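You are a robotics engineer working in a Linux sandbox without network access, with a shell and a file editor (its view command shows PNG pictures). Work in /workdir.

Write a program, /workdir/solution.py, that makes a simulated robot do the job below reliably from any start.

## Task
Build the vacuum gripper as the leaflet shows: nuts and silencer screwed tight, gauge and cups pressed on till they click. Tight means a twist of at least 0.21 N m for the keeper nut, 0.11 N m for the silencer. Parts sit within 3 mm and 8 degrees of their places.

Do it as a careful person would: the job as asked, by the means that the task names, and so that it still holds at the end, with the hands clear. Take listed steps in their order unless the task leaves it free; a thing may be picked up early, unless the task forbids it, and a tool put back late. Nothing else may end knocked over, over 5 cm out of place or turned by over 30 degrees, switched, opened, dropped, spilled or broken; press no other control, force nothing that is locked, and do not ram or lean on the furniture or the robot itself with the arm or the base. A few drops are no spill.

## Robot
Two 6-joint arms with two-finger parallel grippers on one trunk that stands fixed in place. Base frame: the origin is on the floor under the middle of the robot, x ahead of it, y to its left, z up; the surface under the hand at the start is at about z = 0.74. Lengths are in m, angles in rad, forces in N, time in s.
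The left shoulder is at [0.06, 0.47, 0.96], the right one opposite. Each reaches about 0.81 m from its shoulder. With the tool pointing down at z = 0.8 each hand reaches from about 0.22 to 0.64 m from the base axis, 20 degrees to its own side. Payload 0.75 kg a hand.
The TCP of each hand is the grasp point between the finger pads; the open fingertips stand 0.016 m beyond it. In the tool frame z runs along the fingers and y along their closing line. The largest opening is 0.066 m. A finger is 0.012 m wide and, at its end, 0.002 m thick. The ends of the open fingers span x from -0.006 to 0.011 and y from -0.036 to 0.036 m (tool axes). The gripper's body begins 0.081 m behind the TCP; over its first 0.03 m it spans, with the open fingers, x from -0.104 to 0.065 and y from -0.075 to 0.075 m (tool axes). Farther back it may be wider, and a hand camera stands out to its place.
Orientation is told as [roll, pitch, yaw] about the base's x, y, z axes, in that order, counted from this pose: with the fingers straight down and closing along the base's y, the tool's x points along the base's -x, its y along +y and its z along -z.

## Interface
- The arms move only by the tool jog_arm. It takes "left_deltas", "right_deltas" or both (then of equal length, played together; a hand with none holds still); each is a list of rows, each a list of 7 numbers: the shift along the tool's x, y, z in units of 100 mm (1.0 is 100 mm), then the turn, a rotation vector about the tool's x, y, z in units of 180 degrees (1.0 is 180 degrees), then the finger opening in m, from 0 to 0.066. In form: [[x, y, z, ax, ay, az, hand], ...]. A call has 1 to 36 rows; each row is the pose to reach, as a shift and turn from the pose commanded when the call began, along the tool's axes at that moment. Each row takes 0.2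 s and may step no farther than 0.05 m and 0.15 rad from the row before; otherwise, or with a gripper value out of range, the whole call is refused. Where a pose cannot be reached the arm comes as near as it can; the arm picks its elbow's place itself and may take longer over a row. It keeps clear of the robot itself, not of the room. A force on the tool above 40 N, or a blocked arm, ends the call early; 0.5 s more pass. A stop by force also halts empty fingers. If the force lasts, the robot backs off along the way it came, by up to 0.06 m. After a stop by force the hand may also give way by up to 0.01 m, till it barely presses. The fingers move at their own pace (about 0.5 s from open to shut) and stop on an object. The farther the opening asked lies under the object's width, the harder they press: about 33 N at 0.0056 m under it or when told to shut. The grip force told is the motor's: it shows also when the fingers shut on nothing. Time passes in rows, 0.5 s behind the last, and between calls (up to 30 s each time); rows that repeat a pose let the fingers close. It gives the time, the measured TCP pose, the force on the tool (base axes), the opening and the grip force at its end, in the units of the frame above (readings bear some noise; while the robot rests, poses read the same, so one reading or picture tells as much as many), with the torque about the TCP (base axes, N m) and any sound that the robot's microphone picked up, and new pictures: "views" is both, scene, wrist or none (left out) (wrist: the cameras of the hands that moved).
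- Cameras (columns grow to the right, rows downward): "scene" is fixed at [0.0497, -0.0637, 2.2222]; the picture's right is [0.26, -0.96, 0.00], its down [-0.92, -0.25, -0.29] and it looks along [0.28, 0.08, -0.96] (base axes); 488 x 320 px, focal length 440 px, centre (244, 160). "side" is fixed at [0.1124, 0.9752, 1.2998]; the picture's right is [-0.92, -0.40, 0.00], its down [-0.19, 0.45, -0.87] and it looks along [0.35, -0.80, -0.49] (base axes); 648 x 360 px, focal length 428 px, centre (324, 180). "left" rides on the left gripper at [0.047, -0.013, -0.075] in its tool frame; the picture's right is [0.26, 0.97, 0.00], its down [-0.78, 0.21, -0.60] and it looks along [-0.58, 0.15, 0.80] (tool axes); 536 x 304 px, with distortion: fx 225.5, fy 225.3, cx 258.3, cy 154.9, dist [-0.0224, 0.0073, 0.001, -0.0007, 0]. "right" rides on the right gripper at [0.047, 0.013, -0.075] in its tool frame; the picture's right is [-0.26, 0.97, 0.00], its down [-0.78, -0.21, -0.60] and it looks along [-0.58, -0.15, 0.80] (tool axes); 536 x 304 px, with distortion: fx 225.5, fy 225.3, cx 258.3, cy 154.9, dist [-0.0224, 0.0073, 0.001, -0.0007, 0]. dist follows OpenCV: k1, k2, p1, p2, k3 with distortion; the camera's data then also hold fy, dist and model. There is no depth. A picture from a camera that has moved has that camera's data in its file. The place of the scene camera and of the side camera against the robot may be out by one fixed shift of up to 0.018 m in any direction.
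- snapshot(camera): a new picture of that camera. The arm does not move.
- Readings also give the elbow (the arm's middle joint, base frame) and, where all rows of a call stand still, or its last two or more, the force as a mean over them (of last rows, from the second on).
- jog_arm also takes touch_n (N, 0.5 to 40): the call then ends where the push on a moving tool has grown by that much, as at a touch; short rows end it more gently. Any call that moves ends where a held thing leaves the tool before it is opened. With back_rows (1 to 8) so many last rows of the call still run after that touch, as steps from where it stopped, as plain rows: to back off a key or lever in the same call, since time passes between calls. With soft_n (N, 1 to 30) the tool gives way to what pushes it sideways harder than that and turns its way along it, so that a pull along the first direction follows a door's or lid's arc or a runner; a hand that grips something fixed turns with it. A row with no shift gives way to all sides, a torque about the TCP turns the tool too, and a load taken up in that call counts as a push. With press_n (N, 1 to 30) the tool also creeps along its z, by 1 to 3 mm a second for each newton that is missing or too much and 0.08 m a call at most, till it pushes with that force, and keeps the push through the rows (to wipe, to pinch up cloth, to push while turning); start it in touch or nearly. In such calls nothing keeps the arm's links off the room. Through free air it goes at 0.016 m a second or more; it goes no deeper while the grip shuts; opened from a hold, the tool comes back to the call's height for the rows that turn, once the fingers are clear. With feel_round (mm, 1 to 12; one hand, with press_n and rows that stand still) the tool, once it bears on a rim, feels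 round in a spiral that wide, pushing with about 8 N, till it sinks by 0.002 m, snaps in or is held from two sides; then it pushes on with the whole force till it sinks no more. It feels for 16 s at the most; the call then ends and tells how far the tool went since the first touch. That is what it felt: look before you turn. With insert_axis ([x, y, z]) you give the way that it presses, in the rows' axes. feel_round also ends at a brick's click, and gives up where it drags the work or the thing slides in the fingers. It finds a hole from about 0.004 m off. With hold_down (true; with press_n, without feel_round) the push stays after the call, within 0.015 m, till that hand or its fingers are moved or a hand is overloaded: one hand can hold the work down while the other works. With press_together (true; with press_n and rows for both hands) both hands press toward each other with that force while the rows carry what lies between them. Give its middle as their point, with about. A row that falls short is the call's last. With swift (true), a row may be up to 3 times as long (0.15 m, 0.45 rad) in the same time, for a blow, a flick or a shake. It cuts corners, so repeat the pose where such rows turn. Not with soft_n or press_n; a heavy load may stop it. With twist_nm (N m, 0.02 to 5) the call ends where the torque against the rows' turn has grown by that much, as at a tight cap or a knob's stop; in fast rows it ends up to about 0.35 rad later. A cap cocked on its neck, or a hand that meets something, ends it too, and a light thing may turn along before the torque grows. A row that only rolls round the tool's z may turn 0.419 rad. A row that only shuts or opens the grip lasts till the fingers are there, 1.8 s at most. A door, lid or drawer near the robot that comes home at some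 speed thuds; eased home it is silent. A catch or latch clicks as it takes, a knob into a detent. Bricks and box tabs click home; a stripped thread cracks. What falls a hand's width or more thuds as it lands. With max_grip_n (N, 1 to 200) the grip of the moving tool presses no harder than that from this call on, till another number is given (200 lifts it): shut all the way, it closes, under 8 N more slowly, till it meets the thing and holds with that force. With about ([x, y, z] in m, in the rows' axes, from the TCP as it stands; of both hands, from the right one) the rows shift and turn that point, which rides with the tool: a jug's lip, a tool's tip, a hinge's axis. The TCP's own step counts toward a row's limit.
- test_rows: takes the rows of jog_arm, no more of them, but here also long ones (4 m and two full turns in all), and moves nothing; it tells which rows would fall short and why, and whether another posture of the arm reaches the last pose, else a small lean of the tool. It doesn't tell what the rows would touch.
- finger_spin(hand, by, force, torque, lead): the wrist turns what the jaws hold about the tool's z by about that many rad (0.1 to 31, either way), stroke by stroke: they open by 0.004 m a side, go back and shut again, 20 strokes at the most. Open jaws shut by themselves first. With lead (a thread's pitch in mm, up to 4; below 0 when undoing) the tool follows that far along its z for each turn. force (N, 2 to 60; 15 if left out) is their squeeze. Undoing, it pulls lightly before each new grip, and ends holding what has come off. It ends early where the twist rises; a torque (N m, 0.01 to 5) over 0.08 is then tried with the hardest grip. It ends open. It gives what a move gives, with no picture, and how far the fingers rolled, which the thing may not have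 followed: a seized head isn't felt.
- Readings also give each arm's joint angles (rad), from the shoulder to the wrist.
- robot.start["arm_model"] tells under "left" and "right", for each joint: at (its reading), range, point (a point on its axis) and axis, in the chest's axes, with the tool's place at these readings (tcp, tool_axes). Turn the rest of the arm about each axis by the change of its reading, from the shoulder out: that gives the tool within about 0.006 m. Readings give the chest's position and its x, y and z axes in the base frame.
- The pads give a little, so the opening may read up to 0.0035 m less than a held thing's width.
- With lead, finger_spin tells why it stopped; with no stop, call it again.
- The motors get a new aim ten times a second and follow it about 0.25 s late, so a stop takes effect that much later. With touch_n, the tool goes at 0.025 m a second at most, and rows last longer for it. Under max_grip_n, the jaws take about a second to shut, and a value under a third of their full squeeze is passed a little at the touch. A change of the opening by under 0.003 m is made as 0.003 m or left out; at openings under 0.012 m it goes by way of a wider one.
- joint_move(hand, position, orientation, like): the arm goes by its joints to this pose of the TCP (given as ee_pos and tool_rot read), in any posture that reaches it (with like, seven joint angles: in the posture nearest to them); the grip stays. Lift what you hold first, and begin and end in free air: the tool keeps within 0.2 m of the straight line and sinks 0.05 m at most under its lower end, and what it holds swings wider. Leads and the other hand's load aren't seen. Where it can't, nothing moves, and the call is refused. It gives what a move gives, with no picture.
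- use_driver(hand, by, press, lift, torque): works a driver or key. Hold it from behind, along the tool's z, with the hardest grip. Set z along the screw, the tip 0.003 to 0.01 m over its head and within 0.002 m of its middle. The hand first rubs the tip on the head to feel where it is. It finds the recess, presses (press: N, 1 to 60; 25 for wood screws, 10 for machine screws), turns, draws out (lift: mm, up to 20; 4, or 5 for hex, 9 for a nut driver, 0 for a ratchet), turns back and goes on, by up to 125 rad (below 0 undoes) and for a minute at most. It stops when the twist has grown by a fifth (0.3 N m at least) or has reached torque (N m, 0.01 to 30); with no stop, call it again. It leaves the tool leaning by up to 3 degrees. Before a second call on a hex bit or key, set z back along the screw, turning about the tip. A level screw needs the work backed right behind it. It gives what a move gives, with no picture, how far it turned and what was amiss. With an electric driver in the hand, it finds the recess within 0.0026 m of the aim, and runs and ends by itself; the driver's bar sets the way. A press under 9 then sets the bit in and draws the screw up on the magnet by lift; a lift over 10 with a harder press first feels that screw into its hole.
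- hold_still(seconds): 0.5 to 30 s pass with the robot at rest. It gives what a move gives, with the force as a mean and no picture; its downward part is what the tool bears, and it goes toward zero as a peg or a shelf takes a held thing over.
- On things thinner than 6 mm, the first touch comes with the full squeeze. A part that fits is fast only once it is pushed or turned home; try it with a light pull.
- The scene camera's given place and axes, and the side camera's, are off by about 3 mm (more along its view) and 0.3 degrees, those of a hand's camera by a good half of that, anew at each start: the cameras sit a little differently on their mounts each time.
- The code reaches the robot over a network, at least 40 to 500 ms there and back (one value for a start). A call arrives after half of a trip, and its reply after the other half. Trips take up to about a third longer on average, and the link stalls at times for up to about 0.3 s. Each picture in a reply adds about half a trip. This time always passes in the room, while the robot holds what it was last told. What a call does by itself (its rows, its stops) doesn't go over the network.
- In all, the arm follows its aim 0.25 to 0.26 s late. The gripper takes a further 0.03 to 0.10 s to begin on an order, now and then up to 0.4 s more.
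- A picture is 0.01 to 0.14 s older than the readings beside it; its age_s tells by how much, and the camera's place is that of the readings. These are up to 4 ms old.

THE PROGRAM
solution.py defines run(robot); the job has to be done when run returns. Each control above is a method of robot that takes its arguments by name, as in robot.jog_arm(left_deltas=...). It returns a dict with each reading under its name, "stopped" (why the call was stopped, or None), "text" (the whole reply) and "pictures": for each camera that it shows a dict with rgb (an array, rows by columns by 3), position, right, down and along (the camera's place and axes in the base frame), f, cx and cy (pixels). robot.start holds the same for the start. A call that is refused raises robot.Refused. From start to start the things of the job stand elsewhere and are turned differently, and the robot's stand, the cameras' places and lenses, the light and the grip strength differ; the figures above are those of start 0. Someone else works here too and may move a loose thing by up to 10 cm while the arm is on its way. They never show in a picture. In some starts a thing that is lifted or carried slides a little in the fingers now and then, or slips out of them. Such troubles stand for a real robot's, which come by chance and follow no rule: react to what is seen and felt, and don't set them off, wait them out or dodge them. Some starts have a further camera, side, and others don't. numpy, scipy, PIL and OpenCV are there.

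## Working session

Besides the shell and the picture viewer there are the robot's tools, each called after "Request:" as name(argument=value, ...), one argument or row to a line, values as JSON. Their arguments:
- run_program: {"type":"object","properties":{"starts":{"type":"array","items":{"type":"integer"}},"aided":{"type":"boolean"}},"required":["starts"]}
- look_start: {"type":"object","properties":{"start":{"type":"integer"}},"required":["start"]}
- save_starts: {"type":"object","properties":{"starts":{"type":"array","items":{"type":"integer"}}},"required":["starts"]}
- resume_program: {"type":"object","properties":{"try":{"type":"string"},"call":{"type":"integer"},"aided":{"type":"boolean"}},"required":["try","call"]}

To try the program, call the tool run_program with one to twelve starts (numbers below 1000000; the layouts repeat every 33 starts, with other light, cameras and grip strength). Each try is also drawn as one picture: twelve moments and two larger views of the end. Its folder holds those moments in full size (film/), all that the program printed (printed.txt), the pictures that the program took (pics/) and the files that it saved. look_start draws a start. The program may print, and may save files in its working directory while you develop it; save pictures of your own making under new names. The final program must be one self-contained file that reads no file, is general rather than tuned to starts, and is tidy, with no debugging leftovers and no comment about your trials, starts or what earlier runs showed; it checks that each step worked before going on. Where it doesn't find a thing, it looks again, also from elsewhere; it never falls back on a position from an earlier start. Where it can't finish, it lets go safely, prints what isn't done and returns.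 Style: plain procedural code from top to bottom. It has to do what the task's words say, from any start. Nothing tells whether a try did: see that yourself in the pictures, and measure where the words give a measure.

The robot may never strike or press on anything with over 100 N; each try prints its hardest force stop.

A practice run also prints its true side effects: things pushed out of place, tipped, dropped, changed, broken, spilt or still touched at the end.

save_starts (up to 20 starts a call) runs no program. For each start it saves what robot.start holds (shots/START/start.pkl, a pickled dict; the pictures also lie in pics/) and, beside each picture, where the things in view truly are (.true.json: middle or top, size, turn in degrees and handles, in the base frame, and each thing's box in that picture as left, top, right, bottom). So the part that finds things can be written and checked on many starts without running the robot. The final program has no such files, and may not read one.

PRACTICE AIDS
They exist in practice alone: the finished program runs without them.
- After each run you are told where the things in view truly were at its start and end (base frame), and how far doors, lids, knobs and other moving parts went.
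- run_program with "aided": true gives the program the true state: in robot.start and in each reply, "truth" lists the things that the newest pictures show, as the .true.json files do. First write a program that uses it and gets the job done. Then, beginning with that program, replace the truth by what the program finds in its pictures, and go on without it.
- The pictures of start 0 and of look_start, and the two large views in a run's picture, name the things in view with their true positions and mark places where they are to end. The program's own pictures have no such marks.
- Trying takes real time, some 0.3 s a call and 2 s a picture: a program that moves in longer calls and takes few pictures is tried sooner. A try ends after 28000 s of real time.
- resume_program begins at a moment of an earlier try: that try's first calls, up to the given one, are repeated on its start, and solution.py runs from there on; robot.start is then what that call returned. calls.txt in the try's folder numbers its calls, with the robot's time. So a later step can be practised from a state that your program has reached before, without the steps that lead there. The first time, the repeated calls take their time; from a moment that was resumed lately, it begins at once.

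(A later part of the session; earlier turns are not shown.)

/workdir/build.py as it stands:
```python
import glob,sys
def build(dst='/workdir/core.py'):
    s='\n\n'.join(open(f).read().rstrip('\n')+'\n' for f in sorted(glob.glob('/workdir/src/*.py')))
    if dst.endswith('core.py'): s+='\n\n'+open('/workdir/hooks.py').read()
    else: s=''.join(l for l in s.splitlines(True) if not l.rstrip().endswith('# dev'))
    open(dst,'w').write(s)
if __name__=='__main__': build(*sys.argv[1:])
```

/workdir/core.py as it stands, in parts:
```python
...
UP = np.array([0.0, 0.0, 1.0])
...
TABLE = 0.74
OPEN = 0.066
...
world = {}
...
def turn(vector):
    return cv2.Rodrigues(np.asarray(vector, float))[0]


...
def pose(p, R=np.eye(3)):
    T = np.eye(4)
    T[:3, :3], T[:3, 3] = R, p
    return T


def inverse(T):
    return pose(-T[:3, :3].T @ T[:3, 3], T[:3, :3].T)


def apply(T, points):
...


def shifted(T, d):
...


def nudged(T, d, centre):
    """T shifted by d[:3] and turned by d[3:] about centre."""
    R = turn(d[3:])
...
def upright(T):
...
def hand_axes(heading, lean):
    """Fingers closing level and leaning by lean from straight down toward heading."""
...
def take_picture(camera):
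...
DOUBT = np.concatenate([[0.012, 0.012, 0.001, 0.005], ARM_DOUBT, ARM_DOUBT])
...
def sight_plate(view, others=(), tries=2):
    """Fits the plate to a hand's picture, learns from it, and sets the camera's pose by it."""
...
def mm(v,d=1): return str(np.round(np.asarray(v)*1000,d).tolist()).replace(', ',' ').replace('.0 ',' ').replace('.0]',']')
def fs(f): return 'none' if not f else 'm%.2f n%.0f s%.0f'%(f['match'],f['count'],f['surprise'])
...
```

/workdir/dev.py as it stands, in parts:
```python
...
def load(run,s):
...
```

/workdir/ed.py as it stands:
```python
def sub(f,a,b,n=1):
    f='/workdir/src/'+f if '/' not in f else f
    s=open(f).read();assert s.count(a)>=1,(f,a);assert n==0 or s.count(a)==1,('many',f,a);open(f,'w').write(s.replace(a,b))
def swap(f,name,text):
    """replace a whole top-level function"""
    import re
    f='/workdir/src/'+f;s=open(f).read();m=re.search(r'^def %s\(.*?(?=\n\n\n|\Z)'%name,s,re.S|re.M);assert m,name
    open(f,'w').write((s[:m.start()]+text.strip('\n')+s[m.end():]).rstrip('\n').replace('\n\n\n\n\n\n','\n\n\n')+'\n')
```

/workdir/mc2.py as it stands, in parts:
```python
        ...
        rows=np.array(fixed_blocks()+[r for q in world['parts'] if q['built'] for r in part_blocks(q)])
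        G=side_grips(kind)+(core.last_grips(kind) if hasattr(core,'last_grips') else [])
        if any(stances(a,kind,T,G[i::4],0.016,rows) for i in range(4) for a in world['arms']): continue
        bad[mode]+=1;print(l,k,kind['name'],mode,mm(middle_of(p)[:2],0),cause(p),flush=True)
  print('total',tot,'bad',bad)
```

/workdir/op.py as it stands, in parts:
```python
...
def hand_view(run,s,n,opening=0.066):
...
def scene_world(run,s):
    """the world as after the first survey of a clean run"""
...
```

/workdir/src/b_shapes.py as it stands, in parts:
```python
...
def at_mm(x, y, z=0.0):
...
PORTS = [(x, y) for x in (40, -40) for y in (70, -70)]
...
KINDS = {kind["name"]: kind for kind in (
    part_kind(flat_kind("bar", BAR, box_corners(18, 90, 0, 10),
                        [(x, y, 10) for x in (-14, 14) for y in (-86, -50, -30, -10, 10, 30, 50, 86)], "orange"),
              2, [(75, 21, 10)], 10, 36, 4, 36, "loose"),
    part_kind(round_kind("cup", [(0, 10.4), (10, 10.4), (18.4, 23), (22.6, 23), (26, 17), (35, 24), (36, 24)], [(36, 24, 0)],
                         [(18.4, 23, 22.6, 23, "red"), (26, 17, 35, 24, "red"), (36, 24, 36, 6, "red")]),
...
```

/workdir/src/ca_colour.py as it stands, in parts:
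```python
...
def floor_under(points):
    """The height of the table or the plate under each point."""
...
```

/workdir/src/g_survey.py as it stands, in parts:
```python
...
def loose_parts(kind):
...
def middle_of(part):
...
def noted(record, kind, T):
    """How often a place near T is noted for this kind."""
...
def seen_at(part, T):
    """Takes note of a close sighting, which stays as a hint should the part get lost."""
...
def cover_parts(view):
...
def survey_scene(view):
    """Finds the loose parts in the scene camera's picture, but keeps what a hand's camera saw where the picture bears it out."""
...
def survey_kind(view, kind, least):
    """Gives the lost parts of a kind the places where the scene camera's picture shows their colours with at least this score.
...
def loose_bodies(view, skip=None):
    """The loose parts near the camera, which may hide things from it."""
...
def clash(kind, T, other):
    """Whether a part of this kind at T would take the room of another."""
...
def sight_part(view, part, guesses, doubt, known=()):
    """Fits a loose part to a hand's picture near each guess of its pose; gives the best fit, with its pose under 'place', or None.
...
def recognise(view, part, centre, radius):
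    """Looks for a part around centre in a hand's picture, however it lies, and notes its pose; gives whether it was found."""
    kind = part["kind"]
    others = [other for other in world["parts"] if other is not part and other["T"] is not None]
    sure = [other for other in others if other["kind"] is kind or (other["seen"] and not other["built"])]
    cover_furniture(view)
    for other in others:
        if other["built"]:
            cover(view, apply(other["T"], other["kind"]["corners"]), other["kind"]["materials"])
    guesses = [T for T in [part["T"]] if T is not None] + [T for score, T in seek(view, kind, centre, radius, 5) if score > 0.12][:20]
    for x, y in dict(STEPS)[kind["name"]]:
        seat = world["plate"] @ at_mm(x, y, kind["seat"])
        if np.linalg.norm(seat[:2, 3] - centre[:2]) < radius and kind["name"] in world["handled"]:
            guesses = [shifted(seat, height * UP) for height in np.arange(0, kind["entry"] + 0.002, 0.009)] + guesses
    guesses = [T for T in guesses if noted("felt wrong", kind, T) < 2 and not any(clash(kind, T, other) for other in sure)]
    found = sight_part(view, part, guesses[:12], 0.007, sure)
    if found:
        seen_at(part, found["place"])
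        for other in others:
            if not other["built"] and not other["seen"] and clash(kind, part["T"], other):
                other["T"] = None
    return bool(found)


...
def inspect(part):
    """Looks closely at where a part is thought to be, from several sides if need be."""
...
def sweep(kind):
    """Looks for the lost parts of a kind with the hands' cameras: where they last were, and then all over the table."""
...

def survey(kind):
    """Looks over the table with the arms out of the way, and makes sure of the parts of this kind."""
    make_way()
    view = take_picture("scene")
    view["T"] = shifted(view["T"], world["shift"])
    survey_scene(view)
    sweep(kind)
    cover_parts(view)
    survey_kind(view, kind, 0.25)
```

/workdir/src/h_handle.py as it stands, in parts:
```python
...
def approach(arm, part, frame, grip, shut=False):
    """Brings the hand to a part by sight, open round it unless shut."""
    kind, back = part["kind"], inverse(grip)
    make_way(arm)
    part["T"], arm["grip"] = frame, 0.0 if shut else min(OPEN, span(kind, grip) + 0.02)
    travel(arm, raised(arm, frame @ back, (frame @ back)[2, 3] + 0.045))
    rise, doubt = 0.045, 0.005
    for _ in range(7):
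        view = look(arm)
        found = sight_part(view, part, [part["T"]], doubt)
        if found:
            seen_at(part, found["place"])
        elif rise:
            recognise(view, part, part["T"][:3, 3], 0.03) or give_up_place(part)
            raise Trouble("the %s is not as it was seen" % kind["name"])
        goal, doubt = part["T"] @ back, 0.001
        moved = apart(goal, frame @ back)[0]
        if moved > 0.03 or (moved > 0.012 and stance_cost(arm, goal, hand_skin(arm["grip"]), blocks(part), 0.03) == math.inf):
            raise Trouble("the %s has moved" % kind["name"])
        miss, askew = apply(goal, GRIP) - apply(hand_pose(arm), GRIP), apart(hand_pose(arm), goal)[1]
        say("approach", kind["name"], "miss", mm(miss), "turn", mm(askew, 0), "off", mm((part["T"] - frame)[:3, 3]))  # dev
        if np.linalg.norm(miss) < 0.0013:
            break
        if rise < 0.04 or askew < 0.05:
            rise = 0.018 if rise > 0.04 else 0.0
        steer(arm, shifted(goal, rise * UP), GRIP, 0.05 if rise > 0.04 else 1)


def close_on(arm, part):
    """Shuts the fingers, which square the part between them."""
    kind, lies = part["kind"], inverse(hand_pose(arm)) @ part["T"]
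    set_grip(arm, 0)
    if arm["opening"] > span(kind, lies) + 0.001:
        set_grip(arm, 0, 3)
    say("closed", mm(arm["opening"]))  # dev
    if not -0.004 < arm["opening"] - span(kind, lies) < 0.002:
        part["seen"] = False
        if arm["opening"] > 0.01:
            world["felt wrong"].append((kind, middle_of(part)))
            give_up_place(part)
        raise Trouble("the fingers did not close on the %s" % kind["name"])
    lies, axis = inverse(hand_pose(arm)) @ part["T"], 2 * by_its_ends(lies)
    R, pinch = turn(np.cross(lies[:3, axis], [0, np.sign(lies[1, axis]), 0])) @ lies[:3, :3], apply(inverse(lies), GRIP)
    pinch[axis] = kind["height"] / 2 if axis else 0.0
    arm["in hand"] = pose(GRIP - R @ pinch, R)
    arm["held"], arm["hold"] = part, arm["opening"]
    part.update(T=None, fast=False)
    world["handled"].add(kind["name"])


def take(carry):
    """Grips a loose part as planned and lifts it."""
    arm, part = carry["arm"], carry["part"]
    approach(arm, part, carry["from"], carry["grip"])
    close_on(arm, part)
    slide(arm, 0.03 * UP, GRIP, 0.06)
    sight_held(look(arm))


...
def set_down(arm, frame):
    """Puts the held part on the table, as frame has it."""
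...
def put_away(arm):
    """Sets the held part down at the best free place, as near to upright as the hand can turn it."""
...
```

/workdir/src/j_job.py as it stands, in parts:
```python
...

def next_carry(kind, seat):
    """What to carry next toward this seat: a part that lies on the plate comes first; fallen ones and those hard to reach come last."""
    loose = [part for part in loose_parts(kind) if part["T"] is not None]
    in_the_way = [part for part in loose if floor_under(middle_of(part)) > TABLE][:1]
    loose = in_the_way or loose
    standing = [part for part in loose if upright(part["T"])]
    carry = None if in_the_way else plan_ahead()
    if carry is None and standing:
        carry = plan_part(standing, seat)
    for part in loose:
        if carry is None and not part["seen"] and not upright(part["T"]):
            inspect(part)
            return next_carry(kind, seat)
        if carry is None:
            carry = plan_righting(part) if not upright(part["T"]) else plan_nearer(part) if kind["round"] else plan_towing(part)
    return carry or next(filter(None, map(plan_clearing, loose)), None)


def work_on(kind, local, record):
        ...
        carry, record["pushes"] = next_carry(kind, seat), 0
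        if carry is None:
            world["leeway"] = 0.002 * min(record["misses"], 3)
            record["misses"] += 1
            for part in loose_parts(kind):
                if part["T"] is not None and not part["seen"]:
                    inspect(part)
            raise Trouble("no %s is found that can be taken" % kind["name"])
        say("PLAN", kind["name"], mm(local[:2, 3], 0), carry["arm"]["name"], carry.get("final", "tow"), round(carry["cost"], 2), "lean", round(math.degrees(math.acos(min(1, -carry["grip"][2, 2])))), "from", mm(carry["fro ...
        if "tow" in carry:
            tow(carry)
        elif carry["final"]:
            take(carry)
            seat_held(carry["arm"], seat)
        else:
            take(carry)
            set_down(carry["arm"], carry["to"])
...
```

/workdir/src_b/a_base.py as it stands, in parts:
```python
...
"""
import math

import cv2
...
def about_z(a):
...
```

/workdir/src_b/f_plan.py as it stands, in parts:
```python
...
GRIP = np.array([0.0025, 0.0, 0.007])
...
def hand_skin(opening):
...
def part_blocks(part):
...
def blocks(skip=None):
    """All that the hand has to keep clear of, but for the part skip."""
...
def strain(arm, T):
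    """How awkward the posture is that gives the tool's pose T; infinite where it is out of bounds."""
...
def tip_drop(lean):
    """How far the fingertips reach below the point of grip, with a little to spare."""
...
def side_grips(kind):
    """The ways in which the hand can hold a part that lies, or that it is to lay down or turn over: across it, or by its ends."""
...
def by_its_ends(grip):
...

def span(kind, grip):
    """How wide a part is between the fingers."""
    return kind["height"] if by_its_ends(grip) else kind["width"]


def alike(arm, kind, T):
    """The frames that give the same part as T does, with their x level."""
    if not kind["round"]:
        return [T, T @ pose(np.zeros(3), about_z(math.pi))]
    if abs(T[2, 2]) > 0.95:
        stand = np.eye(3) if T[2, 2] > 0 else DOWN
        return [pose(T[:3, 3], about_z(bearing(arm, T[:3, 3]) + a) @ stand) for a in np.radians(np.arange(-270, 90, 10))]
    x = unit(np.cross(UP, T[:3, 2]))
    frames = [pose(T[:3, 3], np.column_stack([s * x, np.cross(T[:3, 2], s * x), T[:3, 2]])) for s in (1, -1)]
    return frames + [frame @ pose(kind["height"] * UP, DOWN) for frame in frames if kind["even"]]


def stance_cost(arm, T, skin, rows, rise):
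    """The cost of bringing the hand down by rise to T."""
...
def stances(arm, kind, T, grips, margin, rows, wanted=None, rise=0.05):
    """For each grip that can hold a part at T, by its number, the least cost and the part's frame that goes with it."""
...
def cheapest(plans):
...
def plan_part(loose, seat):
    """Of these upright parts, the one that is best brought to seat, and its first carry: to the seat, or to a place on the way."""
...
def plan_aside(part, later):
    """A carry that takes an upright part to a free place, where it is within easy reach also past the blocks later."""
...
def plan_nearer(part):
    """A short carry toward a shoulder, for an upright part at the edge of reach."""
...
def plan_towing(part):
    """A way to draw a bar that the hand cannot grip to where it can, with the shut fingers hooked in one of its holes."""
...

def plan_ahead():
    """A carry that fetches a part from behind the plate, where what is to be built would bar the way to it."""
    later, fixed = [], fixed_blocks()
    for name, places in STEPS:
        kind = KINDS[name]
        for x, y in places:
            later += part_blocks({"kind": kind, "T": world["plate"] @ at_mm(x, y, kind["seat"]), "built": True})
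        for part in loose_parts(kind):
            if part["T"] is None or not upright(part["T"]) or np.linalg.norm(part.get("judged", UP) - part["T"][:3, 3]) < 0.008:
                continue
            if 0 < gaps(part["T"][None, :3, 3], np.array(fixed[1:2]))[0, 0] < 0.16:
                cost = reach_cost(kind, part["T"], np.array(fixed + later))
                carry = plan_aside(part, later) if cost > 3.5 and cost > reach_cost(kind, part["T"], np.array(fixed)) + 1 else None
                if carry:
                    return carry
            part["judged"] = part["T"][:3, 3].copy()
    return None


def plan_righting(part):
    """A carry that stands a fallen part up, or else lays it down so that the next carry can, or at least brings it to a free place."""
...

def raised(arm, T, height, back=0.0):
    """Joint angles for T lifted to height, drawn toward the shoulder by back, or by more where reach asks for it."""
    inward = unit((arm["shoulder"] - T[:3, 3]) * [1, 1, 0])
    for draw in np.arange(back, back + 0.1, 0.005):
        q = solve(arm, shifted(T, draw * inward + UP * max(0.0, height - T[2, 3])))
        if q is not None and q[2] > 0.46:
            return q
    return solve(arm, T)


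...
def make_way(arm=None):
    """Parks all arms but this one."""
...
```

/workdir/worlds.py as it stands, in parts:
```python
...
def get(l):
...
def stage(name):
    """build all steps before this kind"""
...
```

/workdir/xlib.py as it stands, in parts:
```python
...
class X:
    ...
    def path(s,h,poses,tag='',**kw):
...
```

View /workdir/v/t423_437.jpg

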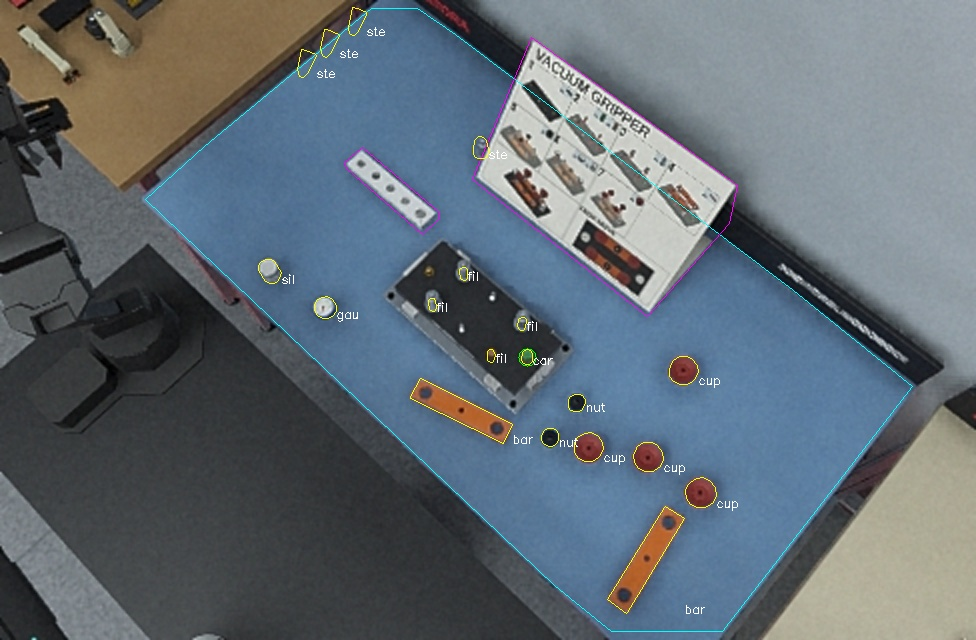

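```bash
cd /workdir && sed -n '480,500p' runs/030_start408/calls.txt | cut -c1-150; python mont.py v/m.jpg 2 1.0 runs/030_start408/pics/487_*.png runs/030_start408/pics/489_*.png runs/030_start408/pics/492_*.png runs/030_start408/pics/485_scene.png; ls runs/030_start408/pics | sed -n '/^48/,/^50/p' | grep png
```

```text
480 823.8 s jog_arm
481 824.0 s snapshot
482 826.3 s jog_arm
483 827.7 s jog_arm
484 827.9 s snapshot
485 831.3 s jog_arm
486 831.5 s snapshot
487 833.8 s jog_arm
488 834.0 s snapshot
489 835.9 s jog_arm
490 836.1 s snapshot
491 838.0 s jog_arm
492 838.2 s snapshot
493 840.1 s jog_arm
494 840.3 s snapshot
495 842.6 s jog_arm
496 844.1 s jog_arm
497 845.1 s jog_arm
498 846.0 s jog_arm
499 846.9 s jog_arm
500 847.8 s jog_arm
482_right.png
485_scene.png
487_right.png
489_right.png
492_left.png
494_left.png
496_left.png
```

View /workdir/v/m.jpg

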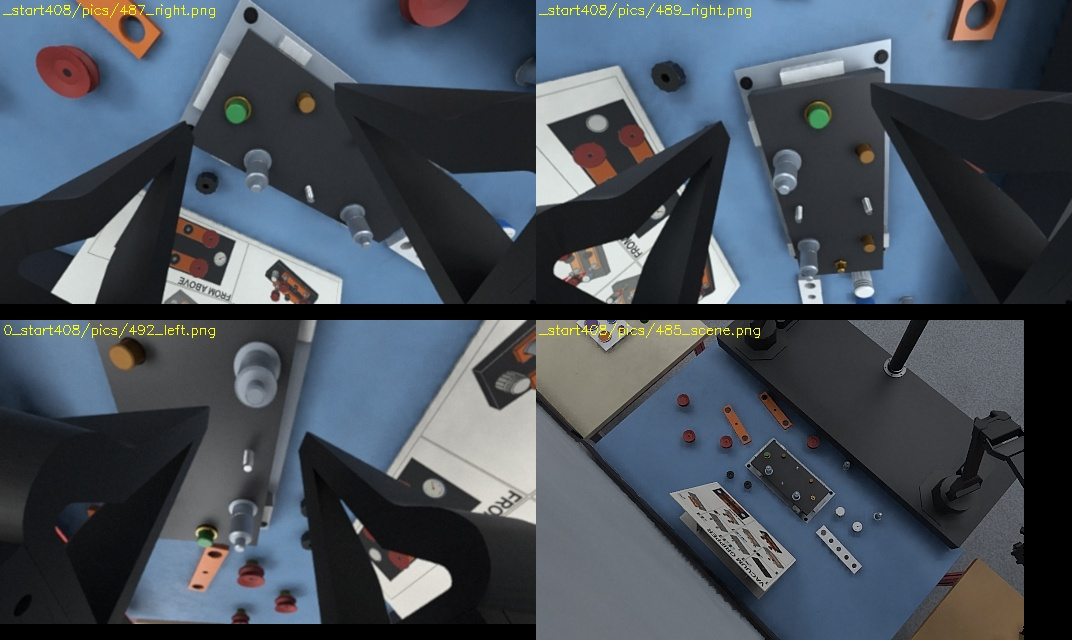

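```bash
cd /workdir && cat > /tmp/t2.py <<'EOF'
import sys;sys.path.insert(0,'/workdir')
from op import *
core.say=lambda *a:print('   ',*a);core.show=lambda *a:None
v,N=scene_world('030',408);stage('stem');world['handled']|={'cartridge','filter','stem'}
k=KINDS['stem']
for xy,p in zip(PORTS[:2],loose_parts(k)): p.update(T=world['plate']@at_mm(*xy,0),built=True)
for p in world['parts']:
    if p['built']: world['built']+=[(sh,inverse(world['plate'])@p['T']@pl) for sh,pl in p['kind']['model']]
for p in loose_parts(k): p['T']=None
world.update(sightings=[],errors=np.zeros(len(DOUBT)));world['plate guess']=world['plate']
for n in (487,489,492):
    v=hand_view('030',408,n);f=sight_plate(v,loose_bodies(v),6);print(n,fs(f));p=loose_parts(k)[0];p['T']=None
    for rep in range(1):
        ok=recognise(v,p,world['plate'][:3,3],0.14);print(ok,ok and mm((inverse(world['plate'])@p['T'])[:3,3]))
EOF
python /tmp/t2.py | grep -v "scene "
```

```text
487 m0.71 n334 s3
      part stem m0.73 n82 s0 c0.52 up1.00
True [40.4 -70.3 -0.2]
489 m0.76 n442 s1
      part stem m0.78 n89 s0 c0.17 up1.00
True [39.7 -70.9 1.4]
492 m0.77 n397 s2
      part stem m0.80 n143 s0 c0.27 up1.00
True [39.8 69.8 0.2]
```

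```bash
cd /workdir && cat > /tmp/t2.py <<'EOF'
import sys;sys.path.insert(0,'/workdir')
from op import *
core.say=lambda *a:print('   ',*a);core.show=lambda *a:None
v,N=scene_world('030',408);stage('stem');world['handled']|={'cartridge','filter','stem'}
k=KINDS['stem']
for xy,p in zip(PORTS[:2],loose_parts(k)): p.update(T=world['plate']@at_mm(*xy,0),built=True)
for p in world['parts']:
    if p['built']: p['local']=inverse(world['plate'])@p['T'];world['built']+=[(sh,p['local']@pl) for sh,pl in p['kind']['model']]
for p in loose_parts(k): p['T']=None
world.update(sightings=[],errors=np.zeros(len(DOUBT)));world['plate guess']=world['plate']
for n in (487,489,492):
    v=hand_view('030',408,n);f=sight_plate(v,loose_bodies(v),6);print(n,fs(f));p=loose_parts(k)[0];p['T']=None
    for q in world['parts']:
        if q['built']: q['T']=world['plate']@q['local']
    ok=recognise(v,p,world['plate'][:3,3],0.14);print(ok,ok and mm((inverse(world['plate'])@p['T'])[:3,3]))
EOF
python /tmp/t2.py | grep -v "scene "
```

```text
487 m0.71 n334 s3
      part stem m0.55 n24 s3 c0.61 up-0.11
True [-68.9 -76.4 -31.6]
489 m0.76 n460 s1
      part stem m0.50 n26 s2 c0.73 up1.00
True [-26.2 144.5 4.6]
492 m0.76 n441 s2
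      part stem m0.39 n37 s0 c0.64 up-0.12
False False
```

```bash
cd /workdir && cat > /tmp/t3.py <<'EOF'
import glob,re,numpy as np,collections
D=collections.defaultdict(list)
for f in glob.glob('/workdir/runs/02[5-8]_start*/notes.txt'):
    L=open(f).read().split('\n')
    for a,b,c in zip(L,L[1:],L[2:]):
        m=re.search(r'part (\w+) m([\d.]+) n(\d+) s(\d+) c([-\d.]+) up([-\d.]+)',b)
        if m and ' PLAN ' in a and 'approach' in c: D[m[1]].append([float(x) for x in m.groups()[1:]])
for k,v in D.items():
    v=np.array(v);print(k,len(v),'m',np.percentile(v[:,0],[0,2,10,50]).round(2),'n',np.percentile(v[:,1],[0,2,10,50]).round(0),'c',np.percentile(v[:,3],[0,2,10,50]).round(2))
EOF
python /tmp/t3.py; grep -h -B3 -A3 "GONE\|DROPPED" runs/02[5-8]_start*/notes.txt | grep " part " | cut -c1-100 | head -70
```

```text
cartridge 52 m [0.59 0.61 0.66 0.74] n [35. 41. 57. 68.] c [0.22 0.24 0.38 0.8 ]
filter 200 m [0.49 0.69 0.75 0.81] n [21. 45. 58. 66.] c [0.12 0.36 0.6  0.9 ]
stem 198 m [0.57 0.59 0.62 0.72] n [ 57.  75.  96. 118.] c [0.08 0.16 0.29 0.8 ]
bar 116 m [0.67 0.8  0.82 0.89] n [ 88. 108. 112. 121.] c [0.18 0.32 0.53 0.63]
nut 189 m [0.57 0.64 0.67 0.73] n [36. 69. 80. 85.] c [0.17 0.28 0.47 0.69]
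silencer 55 m [0.64 0.65 0.7  0.78] n [38. 46. 70. 79.] c [0.18 0.27 0.55 0.98]
gauge 65 m [0.5  0.51 0.56 0.73] n [ 74.  75.  79. 111.] c [0.52 0.55 0.6  0.91]
cup 175 m [0.66 0.69 0.73 0.79] n [ 77.  89. 100. 120.] c [0.52 0.54 0.6  0.7 ]
  76/92 #26   part cartridge m0.21 n21 s15 c0.00 up1.00
  76/92 #26   part cartridge m0.23 n22 s9 c0.00 up1.00
 511/711 #308   part stem m0.03 n6 s0 c0.00 up1.00
 511/712 #308   part stem m0.03 n6 s0 c0.00 up1.00
 692/989 #411   part stem m0.26 n35 s1 c0.41 up-0.50
 697/995 #413   part stem m0.22 n27 s2 c0.16 up-0.50
 701/1001 #415   part stem m0.28 n33 s0 c0.47 up-0.50
 720/1023 #420   part stem m0.28 n42 s2 c0.38 up-0.50
 726/1028 #422   part stem m0.20 n24 s2 c0.08 up-0.50
 730/1034 #424   part stem m0.29 n40 s0 c0.40 up-0.50
 751/1059 #431   part stem m0.36 n64 s2 c0.25 up-0.11
 751/1059 #431   part stem m0.36 n63 s7 c0.26 up-0.11
1270/3029 #753   part gauge m0.58 n120 s0 c0.83 up1.00
 745/1180 #554   part nut m0.83 n76 s0 c0.76 up1.00
 974/2091 #624   part nut m0.40 n33 s22 c-0.00 up0.00
 979/2098 #626   part nut m0.50 n38 s1 c-0.06 up0.00
 987/2108 #628   part nut m0.50 n50 s1 c-0.00 up-0.00
1005/2127 #634   part nut m0.70 n12 s0 c0.67 up1.00
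1010/2133 #636   part nut m0.70 n12 s0 c0.54 up1.00
1015/2141 #638   part nut m0.92 n10 s1 c0.58 up-0.00
 807/1478 #549   part nut m0.31 n23 s0 c0.60 up-1.00
 814/1493 #551   part nut m0.45 n11 s0 c0.17 up0.00
 821/1503 #553   part nut m0.26 n18 s0 c0.50 up-1.00
1278/3555 #688   part nut m0.44 n38 s1 c0.12 up-0.00
1283/3560 #690   part nut m0.46 n29 s0 c-0.02 up-0.00
1290/3569 #692   part nut m0.44 n29 s0 c0.41 up0.00
1434/3832 #761   part gauge m0.61 n126 s5 c0.81 up1.00
 470/828 #354   part stem m0.15 n27 s0 c0.00 up1.00
 470/829 #354   part stem m0.15 n27 s0 c0.00 up1.00
1339/3782 #774   part nut m0.29 n33 s8 c-0.02 up0.00
1343/3790 #776   part nut m0.40 n38 s4 c0.04 up-0.00
1350/3802 #778   part nut m0.43 n25 s4 c0.12 up-0.00
1367/3825 #783   part nut m0.34 n38 s8 c-0.01 up0.00
1371/3831 #785   part nut m0.38 n36 s8 c0.01 up-0.00
1376/3842 #787   part nut m0.47 n30 s5 c-0.08 up0.00
1410/3886 #798   part nut m0.36 n41 s0 c-0.01 up1.00
1410/3887 #798   part nut m0.40 n48 s2 c-0.00 up1.00
1428/3915 #805   part nut m0.27 n34 s4 c-0.01 up1.00
1428/3919 #805   part nut m0.39 n36 s7 c0.06 up-0.00
1457/3956 #816   part nut m0.22 n30 s0 c-0.00 up-0.00
1457/3957 #816   part nut m0.41 n25 s13 c0.16 up0.00
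1480/3985 #823   part nut m0.36 n51 s3 c0.08 up-0.00
1480/3987 #823   part nut m0.36 n51 s1 c0.07 up-0.00
1503/4015 #830   part nut m0.32 n36 s7 c0.05 up-1.00
1503/4018 #830   part nut m0.36 n51 s2 c0.05 up0.00
1525/4045 #837   part nut m0.27 n28 s1 c-0.01 up-0.00
1525/4045 #837   part nut m0.26 n27 s1 c-0.01 up-0.00
1330/3216 #704   part gauge m0.57 n122 s2 c0.15 up1.00
1363/3259 #719   part gauge m0.60 n129 s1 c0.21 up1.00
1395/3303 #734   part gauge m0.61 n132 s1 c0.22 up1.00
1429/3352 #751   part gauge m0.60 n129 s1 c0.22 up1.00
1469/3412 #772   part gauge m0.61 n131 s0 c0.21 up1.00
1502/3458 #788   part gauge m0.61 n130 s1 c0.21 up1.00
1535/3505 #805   part gauge m0.60 n130 s1 c0.23 up1.00
1573/3561 #826   part gauge m0.60 n129 s0 c0.21 up1.00
1613/3616 #848   part gauge m0.58 n125 s1 c0.26 up1.00
1645/3658 #864   part gauge m0.62 n134 s1 c0.26 up1.00
1677/3702 #879   part gauge m0.63 n135 s1 c0.26 up1.00
1790/3875 #925   part gauge m0.63 n134 s1 c0.29 up1.00
1822/3916 #940   part gauge m0.63 n135 s0 c0.24 up1.00
1863/3965 #961   part gauge m0.63 n137 s1 c0.25 up1.00
1892/4003 #974   part gauge m0.62 n133 s2 c0.28 up1.00
 645/1106 #446   part stem m0.34 n45 s5 c0.19 up1.00
 650/1112 #448   part stem m0.34 n42 s2 c0.03 up1.00
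 653/1118 #450   part stem m0.36 n45 s4 c0.29 up1.00
  86/115 #40   part stem m0.62 n115 s1 c0.93 up1.00
1214/3128 #739   part gauge m0.63 n125 s0 c0.76 up1.00
  74/90 #26   part cartridge m0.02 n2 s0 c0.00 up1.00
  74/90 #26   part cartridge m0.15 n15 s16 c-0.00 up1.00
 888/1635 #593   part nut m0.26 n35 s3 c0.04 up1.00
```

```bash
cd /workdir && cat > /tmp/e2.py <<'EOF'
import sys;sys.path.insert(0,'/workdir')
from ed import *
sub('g_survey.py','''    guesses = [T for T in guesses if noted("felt wrong", kind, T) < 2 and not any(clash(kind, T, other) for other in sure)]
    found = sight_part(view, part, guesses[:12], 0.007, sure)
    if found:
        seen_at(part, found["place"])
        for other in others:
            if not other["built"] and not other["seen"] and clash(kind, part["T"], other):
                other["T"] = None
    return bool(found)''','''    guesses = [T for T in guesses if noted("felt wrong", kind, T) < 2 and noted("empty", kind, T) < 3
               and not any(clash(kind, T, other) for other in sure)]
    found = sight_part(view, part, guesses[:12], 0.007, sure)
    if not found or (radius > 0.1 and found["count"] * found["match"] < 17):
        return False
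    seen_at(part, found["place"])
    for other in others:
        if not other["built"] and not other["seen"] and clash(kind, part["T"], other):
            other["T"] = None
    return True''')
swap('g_survey.py','survey','''
def survey(kind):
    """Looks over the table with the arms out of the way, and makes sure of the parts of this kind and of any that was carried."""
    make_way()
    view = take_picture("scene")
    view["T"] = shifted(view["T"], world["shift"])
    survey_scene(view)
    for other in KINDS.values():
        if other is kind or other["name"] in world["handled"]:
            sweep(other)
    cover_parts(view)
    survey_kind(view, kind, 0.25)
''')
swap('f_plan.py','span','''
def span(kind, grip):
    """How wide a part is between the fingers."""
    return kind["height"] if by_its_ends(grip) else kind["width"]


def skew_of(grip):
    """The sine of the angle by which a part lies askew between the fingers."""
    return min(abs(grip[1, 2]), math.hypot(grip[0, 2], grip[2, 2]))
''')
sub('f_plan.py','''def raised(arm''','''def plan_rescue(part):
    """A grip askew on a fallen part, for where no square one has room; the part is then put away as it comes to lie in the hand."""
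    kind, rows, middle = part["kind"], blocks(part), middle_of(part)
    grips, plans = side_grips(kind), []
    for skew in np.radians([10, -10, 20, -20, 30, -30, 40, -40]) if kind["round"] else ():
        twist = nudged(np.eye(4), np.array([0, 0, 0, 0, 0, skew]), middle)
        for arm in world["arms"]:
            gets = stances(arm, kind, twist @ part["T"], grips, 0.012 + 0.025 * abs(math.sin(skew)), rows)
            for n, (cost, frame) in gets.items():
                plans.append({"cost": cost + grips[n][0] + 5 * abs(skew), "arm": arm, "part": part, "from": inverse(twist) @ frame,
                              "grip": grips[n][1] @ inverse(frame) @ inverse(twist) @ frame, "to": None, "final": False})
    return cheapest(plans)


def raised(arm''')
sub('h_handle.py','''min(OPEN, span(kind, grip) + 0.02)
''','''min(OPEN, span(kind, grip) + 0.02 + 0.015 * skew_of(grip))
''')
sub('h_handle.py','''    if not -0.004 < arm["opening"] - span(kind, lies) < 0.002:''','''    slack = 0.016 * max(0.0, skew_of(lies) - 0.1)
    if not -0.004 - slack < arm["opening"] - span(kind, lies) < 0.002 + slack:''')
sub('j_job.py','''            take(carry)
            set_down(carry["arm"], carry["to"])''','''            take(carry)
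            put_away(carry["arm"]) if carry["to"] is None else set_down(carry["arm"], carry["to"])''')
sub('j_job.py','''mm(carry["to"][:3, 3], 0))  # dev''','''carry["to"] is not None and mm(carry["to"][:3, 3], 0))  # dev''')
swap('j_job.py','next_carry','''
def astray(part, kind):
    """Whether a loose part has fallen over, or stands on the plate while another kind is being fitted."""
    return part["T"] is not None and (not upright(part["T"]) or (part["kind"] is not kind and floor_under(middle_of(part)) > TABLE))


def plan_tidying(kind):
    """A carry that sees to a stray part at once, before what is to be built bars the way to it."""
    for part in world["parts"]:
        if part["built"] or not astray(part, kind) or judged(part):
            continue
        if not part["seen"]:
            inspect(part)
        if astray(part, kind):
            carry = plan_aside(part, part_blocks(part)) if upright(part["T"]) else plan_righting(part) or plan_rescue(part)
            if carry:
                return carry
            part["judged"] = part["T"].copy()
    return None


def next_carry(kind, seat):
    """What to carry next toward this seat: stray parts and one that stands on the plate come first, those hard to reach last."""
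    carry = plan_tidying(kind)
    loose = [part for part in loose_parts(kind) if part["T"] is not None]
    in_the_way = [part for part in loose if floor_under(middle_of(part)) > TABLE][:1]
    loose = in_the_way or loose
    standing = [part for part in loose if upright(part["T"])]
    if carry is None and not in_the_way:
        carry = plan_ahead()
    if carry is None and standing:
        carry = plan_part(standing, seat)
    for part in loose:
        if carry is None and upright(part["T"]):
            carry = plan_nearer(part) if kind["round"] else plan_towing(part)
        elif carry is None and part["seen"]:
            carry = plan_righting(part) or plan_rescue(part)
    return carry or next(filter(None, map(plan_clearing, loose)), None)
''')
sub('f_plan.py','''def plan_ahead():''','''def judged(part):
    """Whether a part still lies as it did when it was decided to leave it till its turn."""
    return "judged" in part and np.linalg.norm((part["judged"] - part["T"])[:3, 2:] * [0.02, 1]) < 0.008


def plan_ahead():''')
sub('f_plan.py','''or np.linalg.norm(part.get("judged", UP) - part["T"][:3, 3]) < 0.008:''','''or judged(part):''')
sub('f_plan.py','''part["judged"] = part["T"][:3, 3].copy()''','''part["judged"] = part["T"].copy()''')
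EOF
python /tmp/e2.py && python build.py && python - <<'EOF'
import re
s=open('/workdir/mc2.py').read()
s=s.replace("""        G=side_grips(kind)+(core.last_grips(kind) if hasattr(core,'last_grips') else [])
""","""        G=side_grips(kind)
""").replace("""        bad[mode]+=1;""","""        keep=world['parts'];world['parts']=[q for q in keep if q['built'] or q is p];r=plan_rescue(p);world['parts']=keep
        if r: tot['rescued']+=1;continue
        bad[mode]+=1;""")
open('/workdir/mc2.py','w').write(s)
EOF
(timeout 560 python mc2.py 0 6 > /tmp/mc_a.txt &  timeout 560 python mc2.py 1 6 > /tmp/mc_b.txt; wait); cat /tmp/mc_a.txt /tmp/mc_b.txt
```

```text
0 3 cup way [623 56] r698 plate52 stand450 leaf72 rail250
0 4 cup plate [616 -11] r721 plate46 stand443 leaf82 rail316
0 5 cup plate [628 50] r707 plate57 stand455 leaf67 rail257
0 13 filter plate [579 145] r613 plate8 stand406 leaf112 rail160
0 17 stem plate [626 -27] r719 plate56 stand453 leaf72 rail333
6 2 cup plate [590 -97] r649 plate27 stand417 leaf51 rail291
6 3 cup way [761 -244] r736 plate209 stand588 leaf30 rail472
6 6 cartridge way [620 -71] r687 plate57 stand447 leaf22 rail267
6 7 nut plate [601 11] r710 plate39 stand428 leaf43 rail183
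6 10 silencer way [612 41] r699 plate49 stand439 leaf34 rail155
6 10 silencer plate [597 -48] r683 plate34 stand424 leaf46 rail243
6 11 filter plate [580 41] r674 plate17 stand407 leaf66 rail153
6 16 stem plate [599 9] r709 plate36 stand426 leaf46 rail186
6 18 stem plate [590 28] r691 plate28 stand417 leaf55 rail166
18 8 nut plate [673 9] r767 plate62 stand500 leaf36 rail206
18 13 filter plate [691 -82] r741 plate80 stand518 leaf9 rail299
18 16 stem plate [650 -1] r754 plate39 stand477 leaf58 rail213
18 17 stem plate [640 132] r671 plate29 stand467 leaf80 rail80
18 18 stem plate [649 -27] r737 plate38 stand476 leaf56 rail239
24 4 cup home [594 -6] r707 plate38 stand421 leaf78 rail256
24 8 nut plate [626 47] r707 plate69 stand453 leaf49 rail208
24 11 filter plate [659 74] r718 plate102 stand486 leaf17 rail192
24 15 stem plate [583 -6] r699 plate26 stand410 leaf90 rail255
30 2 cup plate [649 32] r734 plate77 stand476 leaf46 rail274
30 3 cup home [605 60] r682 plate34 stand432 leaf91 rail242
30 3 cup way [644 43] r724 plate73 stand471 leaf51 rail263
30 3 cup plate [612 -3] r723 plate40 stand439 leaf80 rail305
total Counter({'home': 102, 'way': 102, 'plate': 102, 'rescued': 20}) bad Counter({'plate': 20, 'way': 5, 'home': 2})
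1 7 nut home [601 -5] r713 plate27 stand428 leaf60 rail355
1 15 stem way [807 467] r747 plate281 stand634 leaf91 rail211
1 17 stem plate [601 94] r659 plate27 stand428 leaf69 rail256
1 18 stem way [625 64] r696 plate52 stand452 leaf42 rail287
7 2 cup plate [669 -50] r740 plate55 stand496 leaf47 rail307
7 3 cup plate [650 3] r752 plate36 stand477 leaf73 rail252
7 11 filter way [674 89] r722 plate60 stand501 leaf62 rail169
7 12 filter way [660 54] r730 plate46 stand487 leaf70 rail202
7 16 stem plate [671 -63] r734 plate57 stand498 leaf44 rail319
7 17 stem plate [695 -33] r771 plate81 stand522 leaf24 rail293
7 18 stem plate [675 -60] r739 plate62 stand502 leaf39 rail318
13 4 cup plate [586 4] r703 plate58 stand413 leaf59 rail252
13 8 nut plate [549 17] r667 plate21 stand376 leaf97 rail237
13 17 stem home [616 11] r721 plate88 stand443 leaf30 rail251
19 7 nut way [546 -11] r669 plate40 stand373 leaf51 rail264
25 2 cup way [774 -403] r717 plate318 stand601 leaf220 rail631
25 11 filter plate [575 -85] r643 plate17 stand402 leaf85 rail284
25 14 filter plate [601 22] r702 plate42 stand428 leaf68 rail178
total Counter({'home': 102, 'way': 102, 'plate': 102, 'rescued': 18}) bad Counter({'plate': 10, 'way': 6, 'home': 2})
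```

```bash
cd /workdir && cat runs/030_start426/printed.txt | head; cat > /tmp/t4.py <<'EOF'
import sys;sys.path.insert(0,'/workdir')
from mc import *
get(30);k=KINDS['cup'];print(mm(world['plate'][:3,3],0),[mm(p['T'][:2,3],0) for p in loose_parts(k)])
R=k['rests'];print([round(r[2,2],2) for r in R][::6],len(R))
for j in range(1,len(R),3):
    get(30);p=min(loose_parts(k),key=lambda p:np.linalg.norm(p['T'][:2,3]-[0.622,0.02]));T=shifted(R[j],[0.622,0.02,TABLE]);p.update(T=T,seen=True);t=time.time()
    a=plan_righting(p);t1=time.time();b=None if a else plan_rescue(p)
    print(j,mm(T[:3,2],0),a and round(a['cost'],1),b and round(b['cost'],1),'%.0fs %.0fs'%(t1-t,time.time()-t1),flush=True)
EOF
python /tmp/t4.py; python - <<'EOF'
import sys;sys.path.insert(0,'/workdir')
from worlds import *
get(0);a=world['arms'][0];print(a['upper'],a['fore'],a['tool'],a['shoulder'])
import pickle
st=load('028',199)[0]['r'];print(st['arm_model']['left']['range'])
EOF
```

```text
Trying again: the cup slipped.
Trying again: the fingers did not close on the gauge.
Trying again: the cup is not as it was seen.
Trying again: no cup is found that can be taken.
Trying again: no cup is found that can be taken.
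Trying again: no cup is found that can be taken.
Trying again: no cup is found that can be taken.
Trying again: no cup is found that can be taken.
Not fitted: cup.
[491 99 787] ['[658 -194]', '[599 40]', '[587 -118]', '[660 -381]']
[np.float64(1.0), np.float64(0.57), np.float64(0.57), np.float64(0.57), np.float64(0.06), np.float64(0.06), np.float64(0.06)] 38
1 [0 0 -1000] None None 0s 1s
4 [632 530 565] None None 0s 0s
7 [-143 813 565] None None 0s 0s
10 [-775 282 565] None None 0s 0s
13 [-632 -530 565] None None 0s 0s
16 [143 -813 565] None None 0s 0s
19 [775 -282 565] None None 0s 0s
22 [765 642 60] None None 0s 0s
25 [-173 983 60] None None 0s 0s
28 [-938 341 60] None None 0s 0s
31 [-765 -642 60] None None 0s 0s
34 [173 -983 60] None None 0s 0s
37 [938 -341 60] None None 0s 0s
[ 0.05958522 -0.          0.30000175] 0.2999435446879963 0.19981641574205058 [0.06 0.47 0.96]Traceback (most recent call last):
  File "<stdin>", line 5, in <module>
  File "/workdir/dev.py", line 26, in load
    with open(f'/workdir/runs/{run}_start{s}/log.pkl','rb') as f:
         ~~~~^^^^^^^^^^^^^^^^^^^^^^^^^^^^^^^^^^^^^^^^^^^^^^
FileNotFoundError: [Errno 2] No such file or directory: '/workdir/runs/028_start199/log.pkl'
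```

```bash
cd /workdir && cat > /tmp/e3.py <<'EOF'
import sys;sys.path.insert(0,'/workdir')
from ed import *
swap('f_plan.py','plan_rescue','''
def plan_rescue(part):
    """A grip askew or with the very fingertips on a fallen part, for where no other has room; the part is then just put away."""
    kind, rows, plans = part["kind"], blocks(part), []
    headings, leans = np.radians(np.arange(0, 360, 10)), np.radians([*range(-30, 35, 10), *np.arange(35, 58, 2.5)])
    for R in [hand_axes(heading, lean) for heading in headings for lean in leans] if kind["round"] else ():
        lies = pose(np.zeros(3), R.T @ part["T"][:3, :3])
        skew, drop = skew_of(lies), tip_drop(math.acos(min(1.0, -R[2, 2])))
        point = middle_of(part) if by_its_ends(lies) or kind["even"] else apply(part["T"], kind["hold"] * UP)
        for back in (0.0, 0.004, 0.007) if skew < 0.65 else ():
            T = pose(point - R @ (GRIP + back * UP), R)
            T[2, 3] += max(0.0, floor_under(point) + drop - apply(T, GRIP)[2])
            for arm in world["arms"]:
                if strain(arm, T) < math.inf:
                    plans.append({"cost": 8 * skew + 400 * back, "arm": arm, "part": part, "from": part["T"], "to": None,
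                                  "grip": inverse(T) @ part["T"], "final": False})
    best = {"cost": math.inf}
    for plan in sorted(plans, key=lambda plan: plan["cost"]):
        if plan["cost"] < best["cost"]:
            skin = hand_skin(min(OPEN, span(kind, plan["grip"]) + 0.012 + 0.023 * skew_of(plan["grip"])))
            cost = plan["cost"] + stance_cost(plan["arm"], part["T"] @ inverse(plan["grip"]), skin, rows, 0.05)
            best = dict(plan, cost=cost) if cost < best["cost"] else best
    return cheapest([best])
''')
EOF
python /tmp/e3.py; python build.py; python /tmp/t4.py 2>&1 | tail -14;  python - <<'EOF'
import sys;sys.path.insert(0,'/workdir')
from dev import *
st=load('028',240)[0]['r'];print(st['arm_model']['left']['range'])
EOF
```

```text
[np.float64(1.0), np.float64(0.57), np.float64(0.57), np.float64(0.57), np.float64(0.06), np.float64(0.06), np.float64(0.06)] 38
1 [0 0 -1000] None None 0s 0s
4 [632 530 565] None None 0s 0s
7 [-143 813 565] None 12.3 0s 0s
10 [-775 282 565] None 6.4 0s 0s
13 [-632 -530 565] None None 0s 0s
16 [143 -813 565] None 14.6 0s 0s
19 [775 -282 565] None 10.2 0s 0s
22 [765 642 60] None 10.6 0s 0s
25 [-173 983 60] None 14.6 0s 0s
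28 [-938 341 60] None 7.7 0s 0s
31 [-765 -642 60] None 10.6 0s 0s
34 [173 -983 60] None 17.2 0s 0s
37 [938 -341 60] None None 0s 0s
[[-3.05433, 3.05433], [-1.81514, 1.22173], [0.0, 0.0], [0.03491, 3.10669], [-3.05433, 3.05433], [-1.8326, 2.19911], [-3.05433, 3.05433]]
```

```bash
cd /workdir && cat > /tmp/e4.py <<'EOF'
import sys;sys.path.insert(0,'/workdir')
from ed import *
swap('f_plan.py','plan_rescue','''
def plan_rescue(part):
    """A grip askew or with the very fingertips on a fallen part, for where no other has room; the part is then just put away."""
    kind, rows, options, best = part["kind"], blocks(part), [], {"cost": math.inf}
    headings, leans = np.radians(np.arange(0, 360, 10)), np.radians([*range(-30, 35, 10), *np.arange(35, 58, 2.5)])
    for heading, lean in itertools.product(headings, leans) if kind["round"] else ():
        R = hand_axes(heading, lean)
        x, y, _ = R[:, 1] @ part["T"][:3, :3]
        frame = part["T"] @ pose(np.zeros(3), about_z(math.atan2(y, x)))
        lies = pose(np.zeros(3), R.T) @ frame
        point = middle_of(part) if by_its_ends(lies) or kind["even"] else apply(frame, kind["hold"] * UP)
        for back in (0.0, 0.004, 0.007) if skew_of(lies) < 0.65 else ():
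            T = pose(point - R @ (GRIP + back * UP), R)
            T[2, 3] += max(0.0, floor_under(point) + tip_drop(lean) - apply(T, GRIP)[2])
            options += [(8 * skew_of(lies) + 400 * back, arm, frame, T) for arm in world["arms"] if strain(arm, T) < math.inf]
    for cost, arm, frame, T in sorted(options, key=lambda option: option[0]):
        grip = inverse(T) @ frame
        cost += stance_cost(arm, T, hand_skin(opening_for(kind, grip)), rows, 0.05) if cost < best["cost"] else 0
        if cost < best["cost"]:
            best = {"cost": cost, "arm": arm, "part": part, "grip": grip, "from": frame, "to": None, "final": False}
    return cheapest([best])
''')
sub('f_plan.py','''def alike(arm''','''def opening_for(kind, grip):
    return min(OPEN, span(kind, grip) + 0.02 + 0.012 * skew_of(grip))


def alike(arm''')
sub('h_handle.py','''min(OPEN, span(kind, grip) + 0.02 + 0.015 * skew_of(grip))''','''opening_for(kind, grip)''')
sub('a_base.py','import math\n','import itertools\nimport math\n')
EOF
python /tmp/e4.py; python build.py; python /tmp/t4.py 2>&1 | tail -13; (timeout 500 python mc2.py 0 6 > /tmp/mc_a.txt &  timeout 500 python mc2.py 1 6 > /tmp/mc_b.txt; wait); cat /tmp/mc_a.txt /tmp/mc_b.txt
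```

```text
1 [0 0 -1000] None None 0s 0s
4 [632 530 565] None None 0s 0s
7 [-143 813 565] None 12.3 0s 0s
10 [-775 282 565] None 6.8 0s 0s
13 [-632 -530 565] None None 0s 0s
16 [143 -813 565] None 14.6 0s 0s
19 [775 -282 565] None 10.2 0s 0s
22 [765 642 60] None 10.6 0s 0s
25 [-173 983 60] None 14.6 0s 0s
28 [-938 341 60] None 8.9 0s 0s
31 [-765 -642 60] None 10.6 0s 0s
34 [173 -983 60] None 17.2 0s 0s
37 [938 -341 60] None None 0s 0s
0 3 cup way [623 56] r698 plate52 stand450 leaf72 rail250
0 5 cup plate [628 50] r707 plate57 stand455 leaf67 rail257
0 13 filter plate [579 145] r613 plate8 stand406 leaf112 rail160
6 5 cup plate [586 46] r675 plate23 stand413 leaf60 rail148
6 7 nut plate [601 11] r710 plate39 stand428 leaf43 rail183
6 10 silencer way [612 41] r699 plate49 stand439 leaf34 rail155
6 10 silencer plate [597 -48] r683 plate34 stand424 leaf46 rail243
6 11 filter plate [580 41] r674 plate17 stand407 leaf66 rail153
6 16 stem plate [599 9] r709 plate36 stand426 leaf46 rail186
6 18 stem plate [590 28] r691 plate28 stand417 leaf55 rail166
18 8 nut plate [673 9] r767 plate62 stand500 leaf36 rail206
18 13 filter plate [691 -82] r741 plate80 stand518 leaf9 rail299
18 16 stem plate [650 -1] r754 plate39 stand477 leaf58 rail213
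18 18 stem plate [649 -27] r737 plate38 stand476 leaf56 rail239
24 3 cup plate [584 72] r658 plate27 stand411 leaf93 rail178
24 4 cup home [594 -6] r707 plate38 stand421 leaf78 rail256
24 15 stem plate [583 -6] r699 plate26 stand410 leaf90 rail255
30 3 cup home [605 60] r682 plate34 stand432 leaf91 rail242
30 3 cup way [644 43] r724 plate73 stand471 leaf51 rail263
total Counter({'home': 102, 'way': 102, 'plate': 102, 'rescued': 28}) bad Counter({'plate': 14, 'way': 3, 'home': 2})
1 7 nut home [601 -5] r713 plate27 stand428 leaf60 rail355
1 15 stem way [807 467] r747 plate281 stand634 leaf91 rail211
7 2 cup plate [669 -50] r740 plate55 stand496 leaf47 rail307
7 3 cup plate [650 3] r752 plate36 stand477 leaf73 rail252
7 11 filter way [674 89] r722 plate60 stand501 leaf62 rail169
7 12 filter way [660 54] r730 plate46 stand487 leaf70 rail202
7 16 stem plate [671 -63] r734 plate57 stand498 leaf44 rail319
7 17 stem plate [695 -33] r771 plate81 stand522 leaf24 rail293
7 18 stem plate [675 -60] r739 plate62 stand502 leaf39 rail318
13 8 nut plate [549 17] r667 plate21 stand376 leaf97 rail237
19 7 nut way [546 -11] r669 plate40 stand373 leaf51 rail264
25 14 filter plate [601 22] r702 plate42 stand428 leaf68 rail178
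total Counter({'home': 102, 'way': 102, 'plate': 102, 'rescued': 24}) bad Counter({'plate': 7, 'way': 4, 'home': 1})
```

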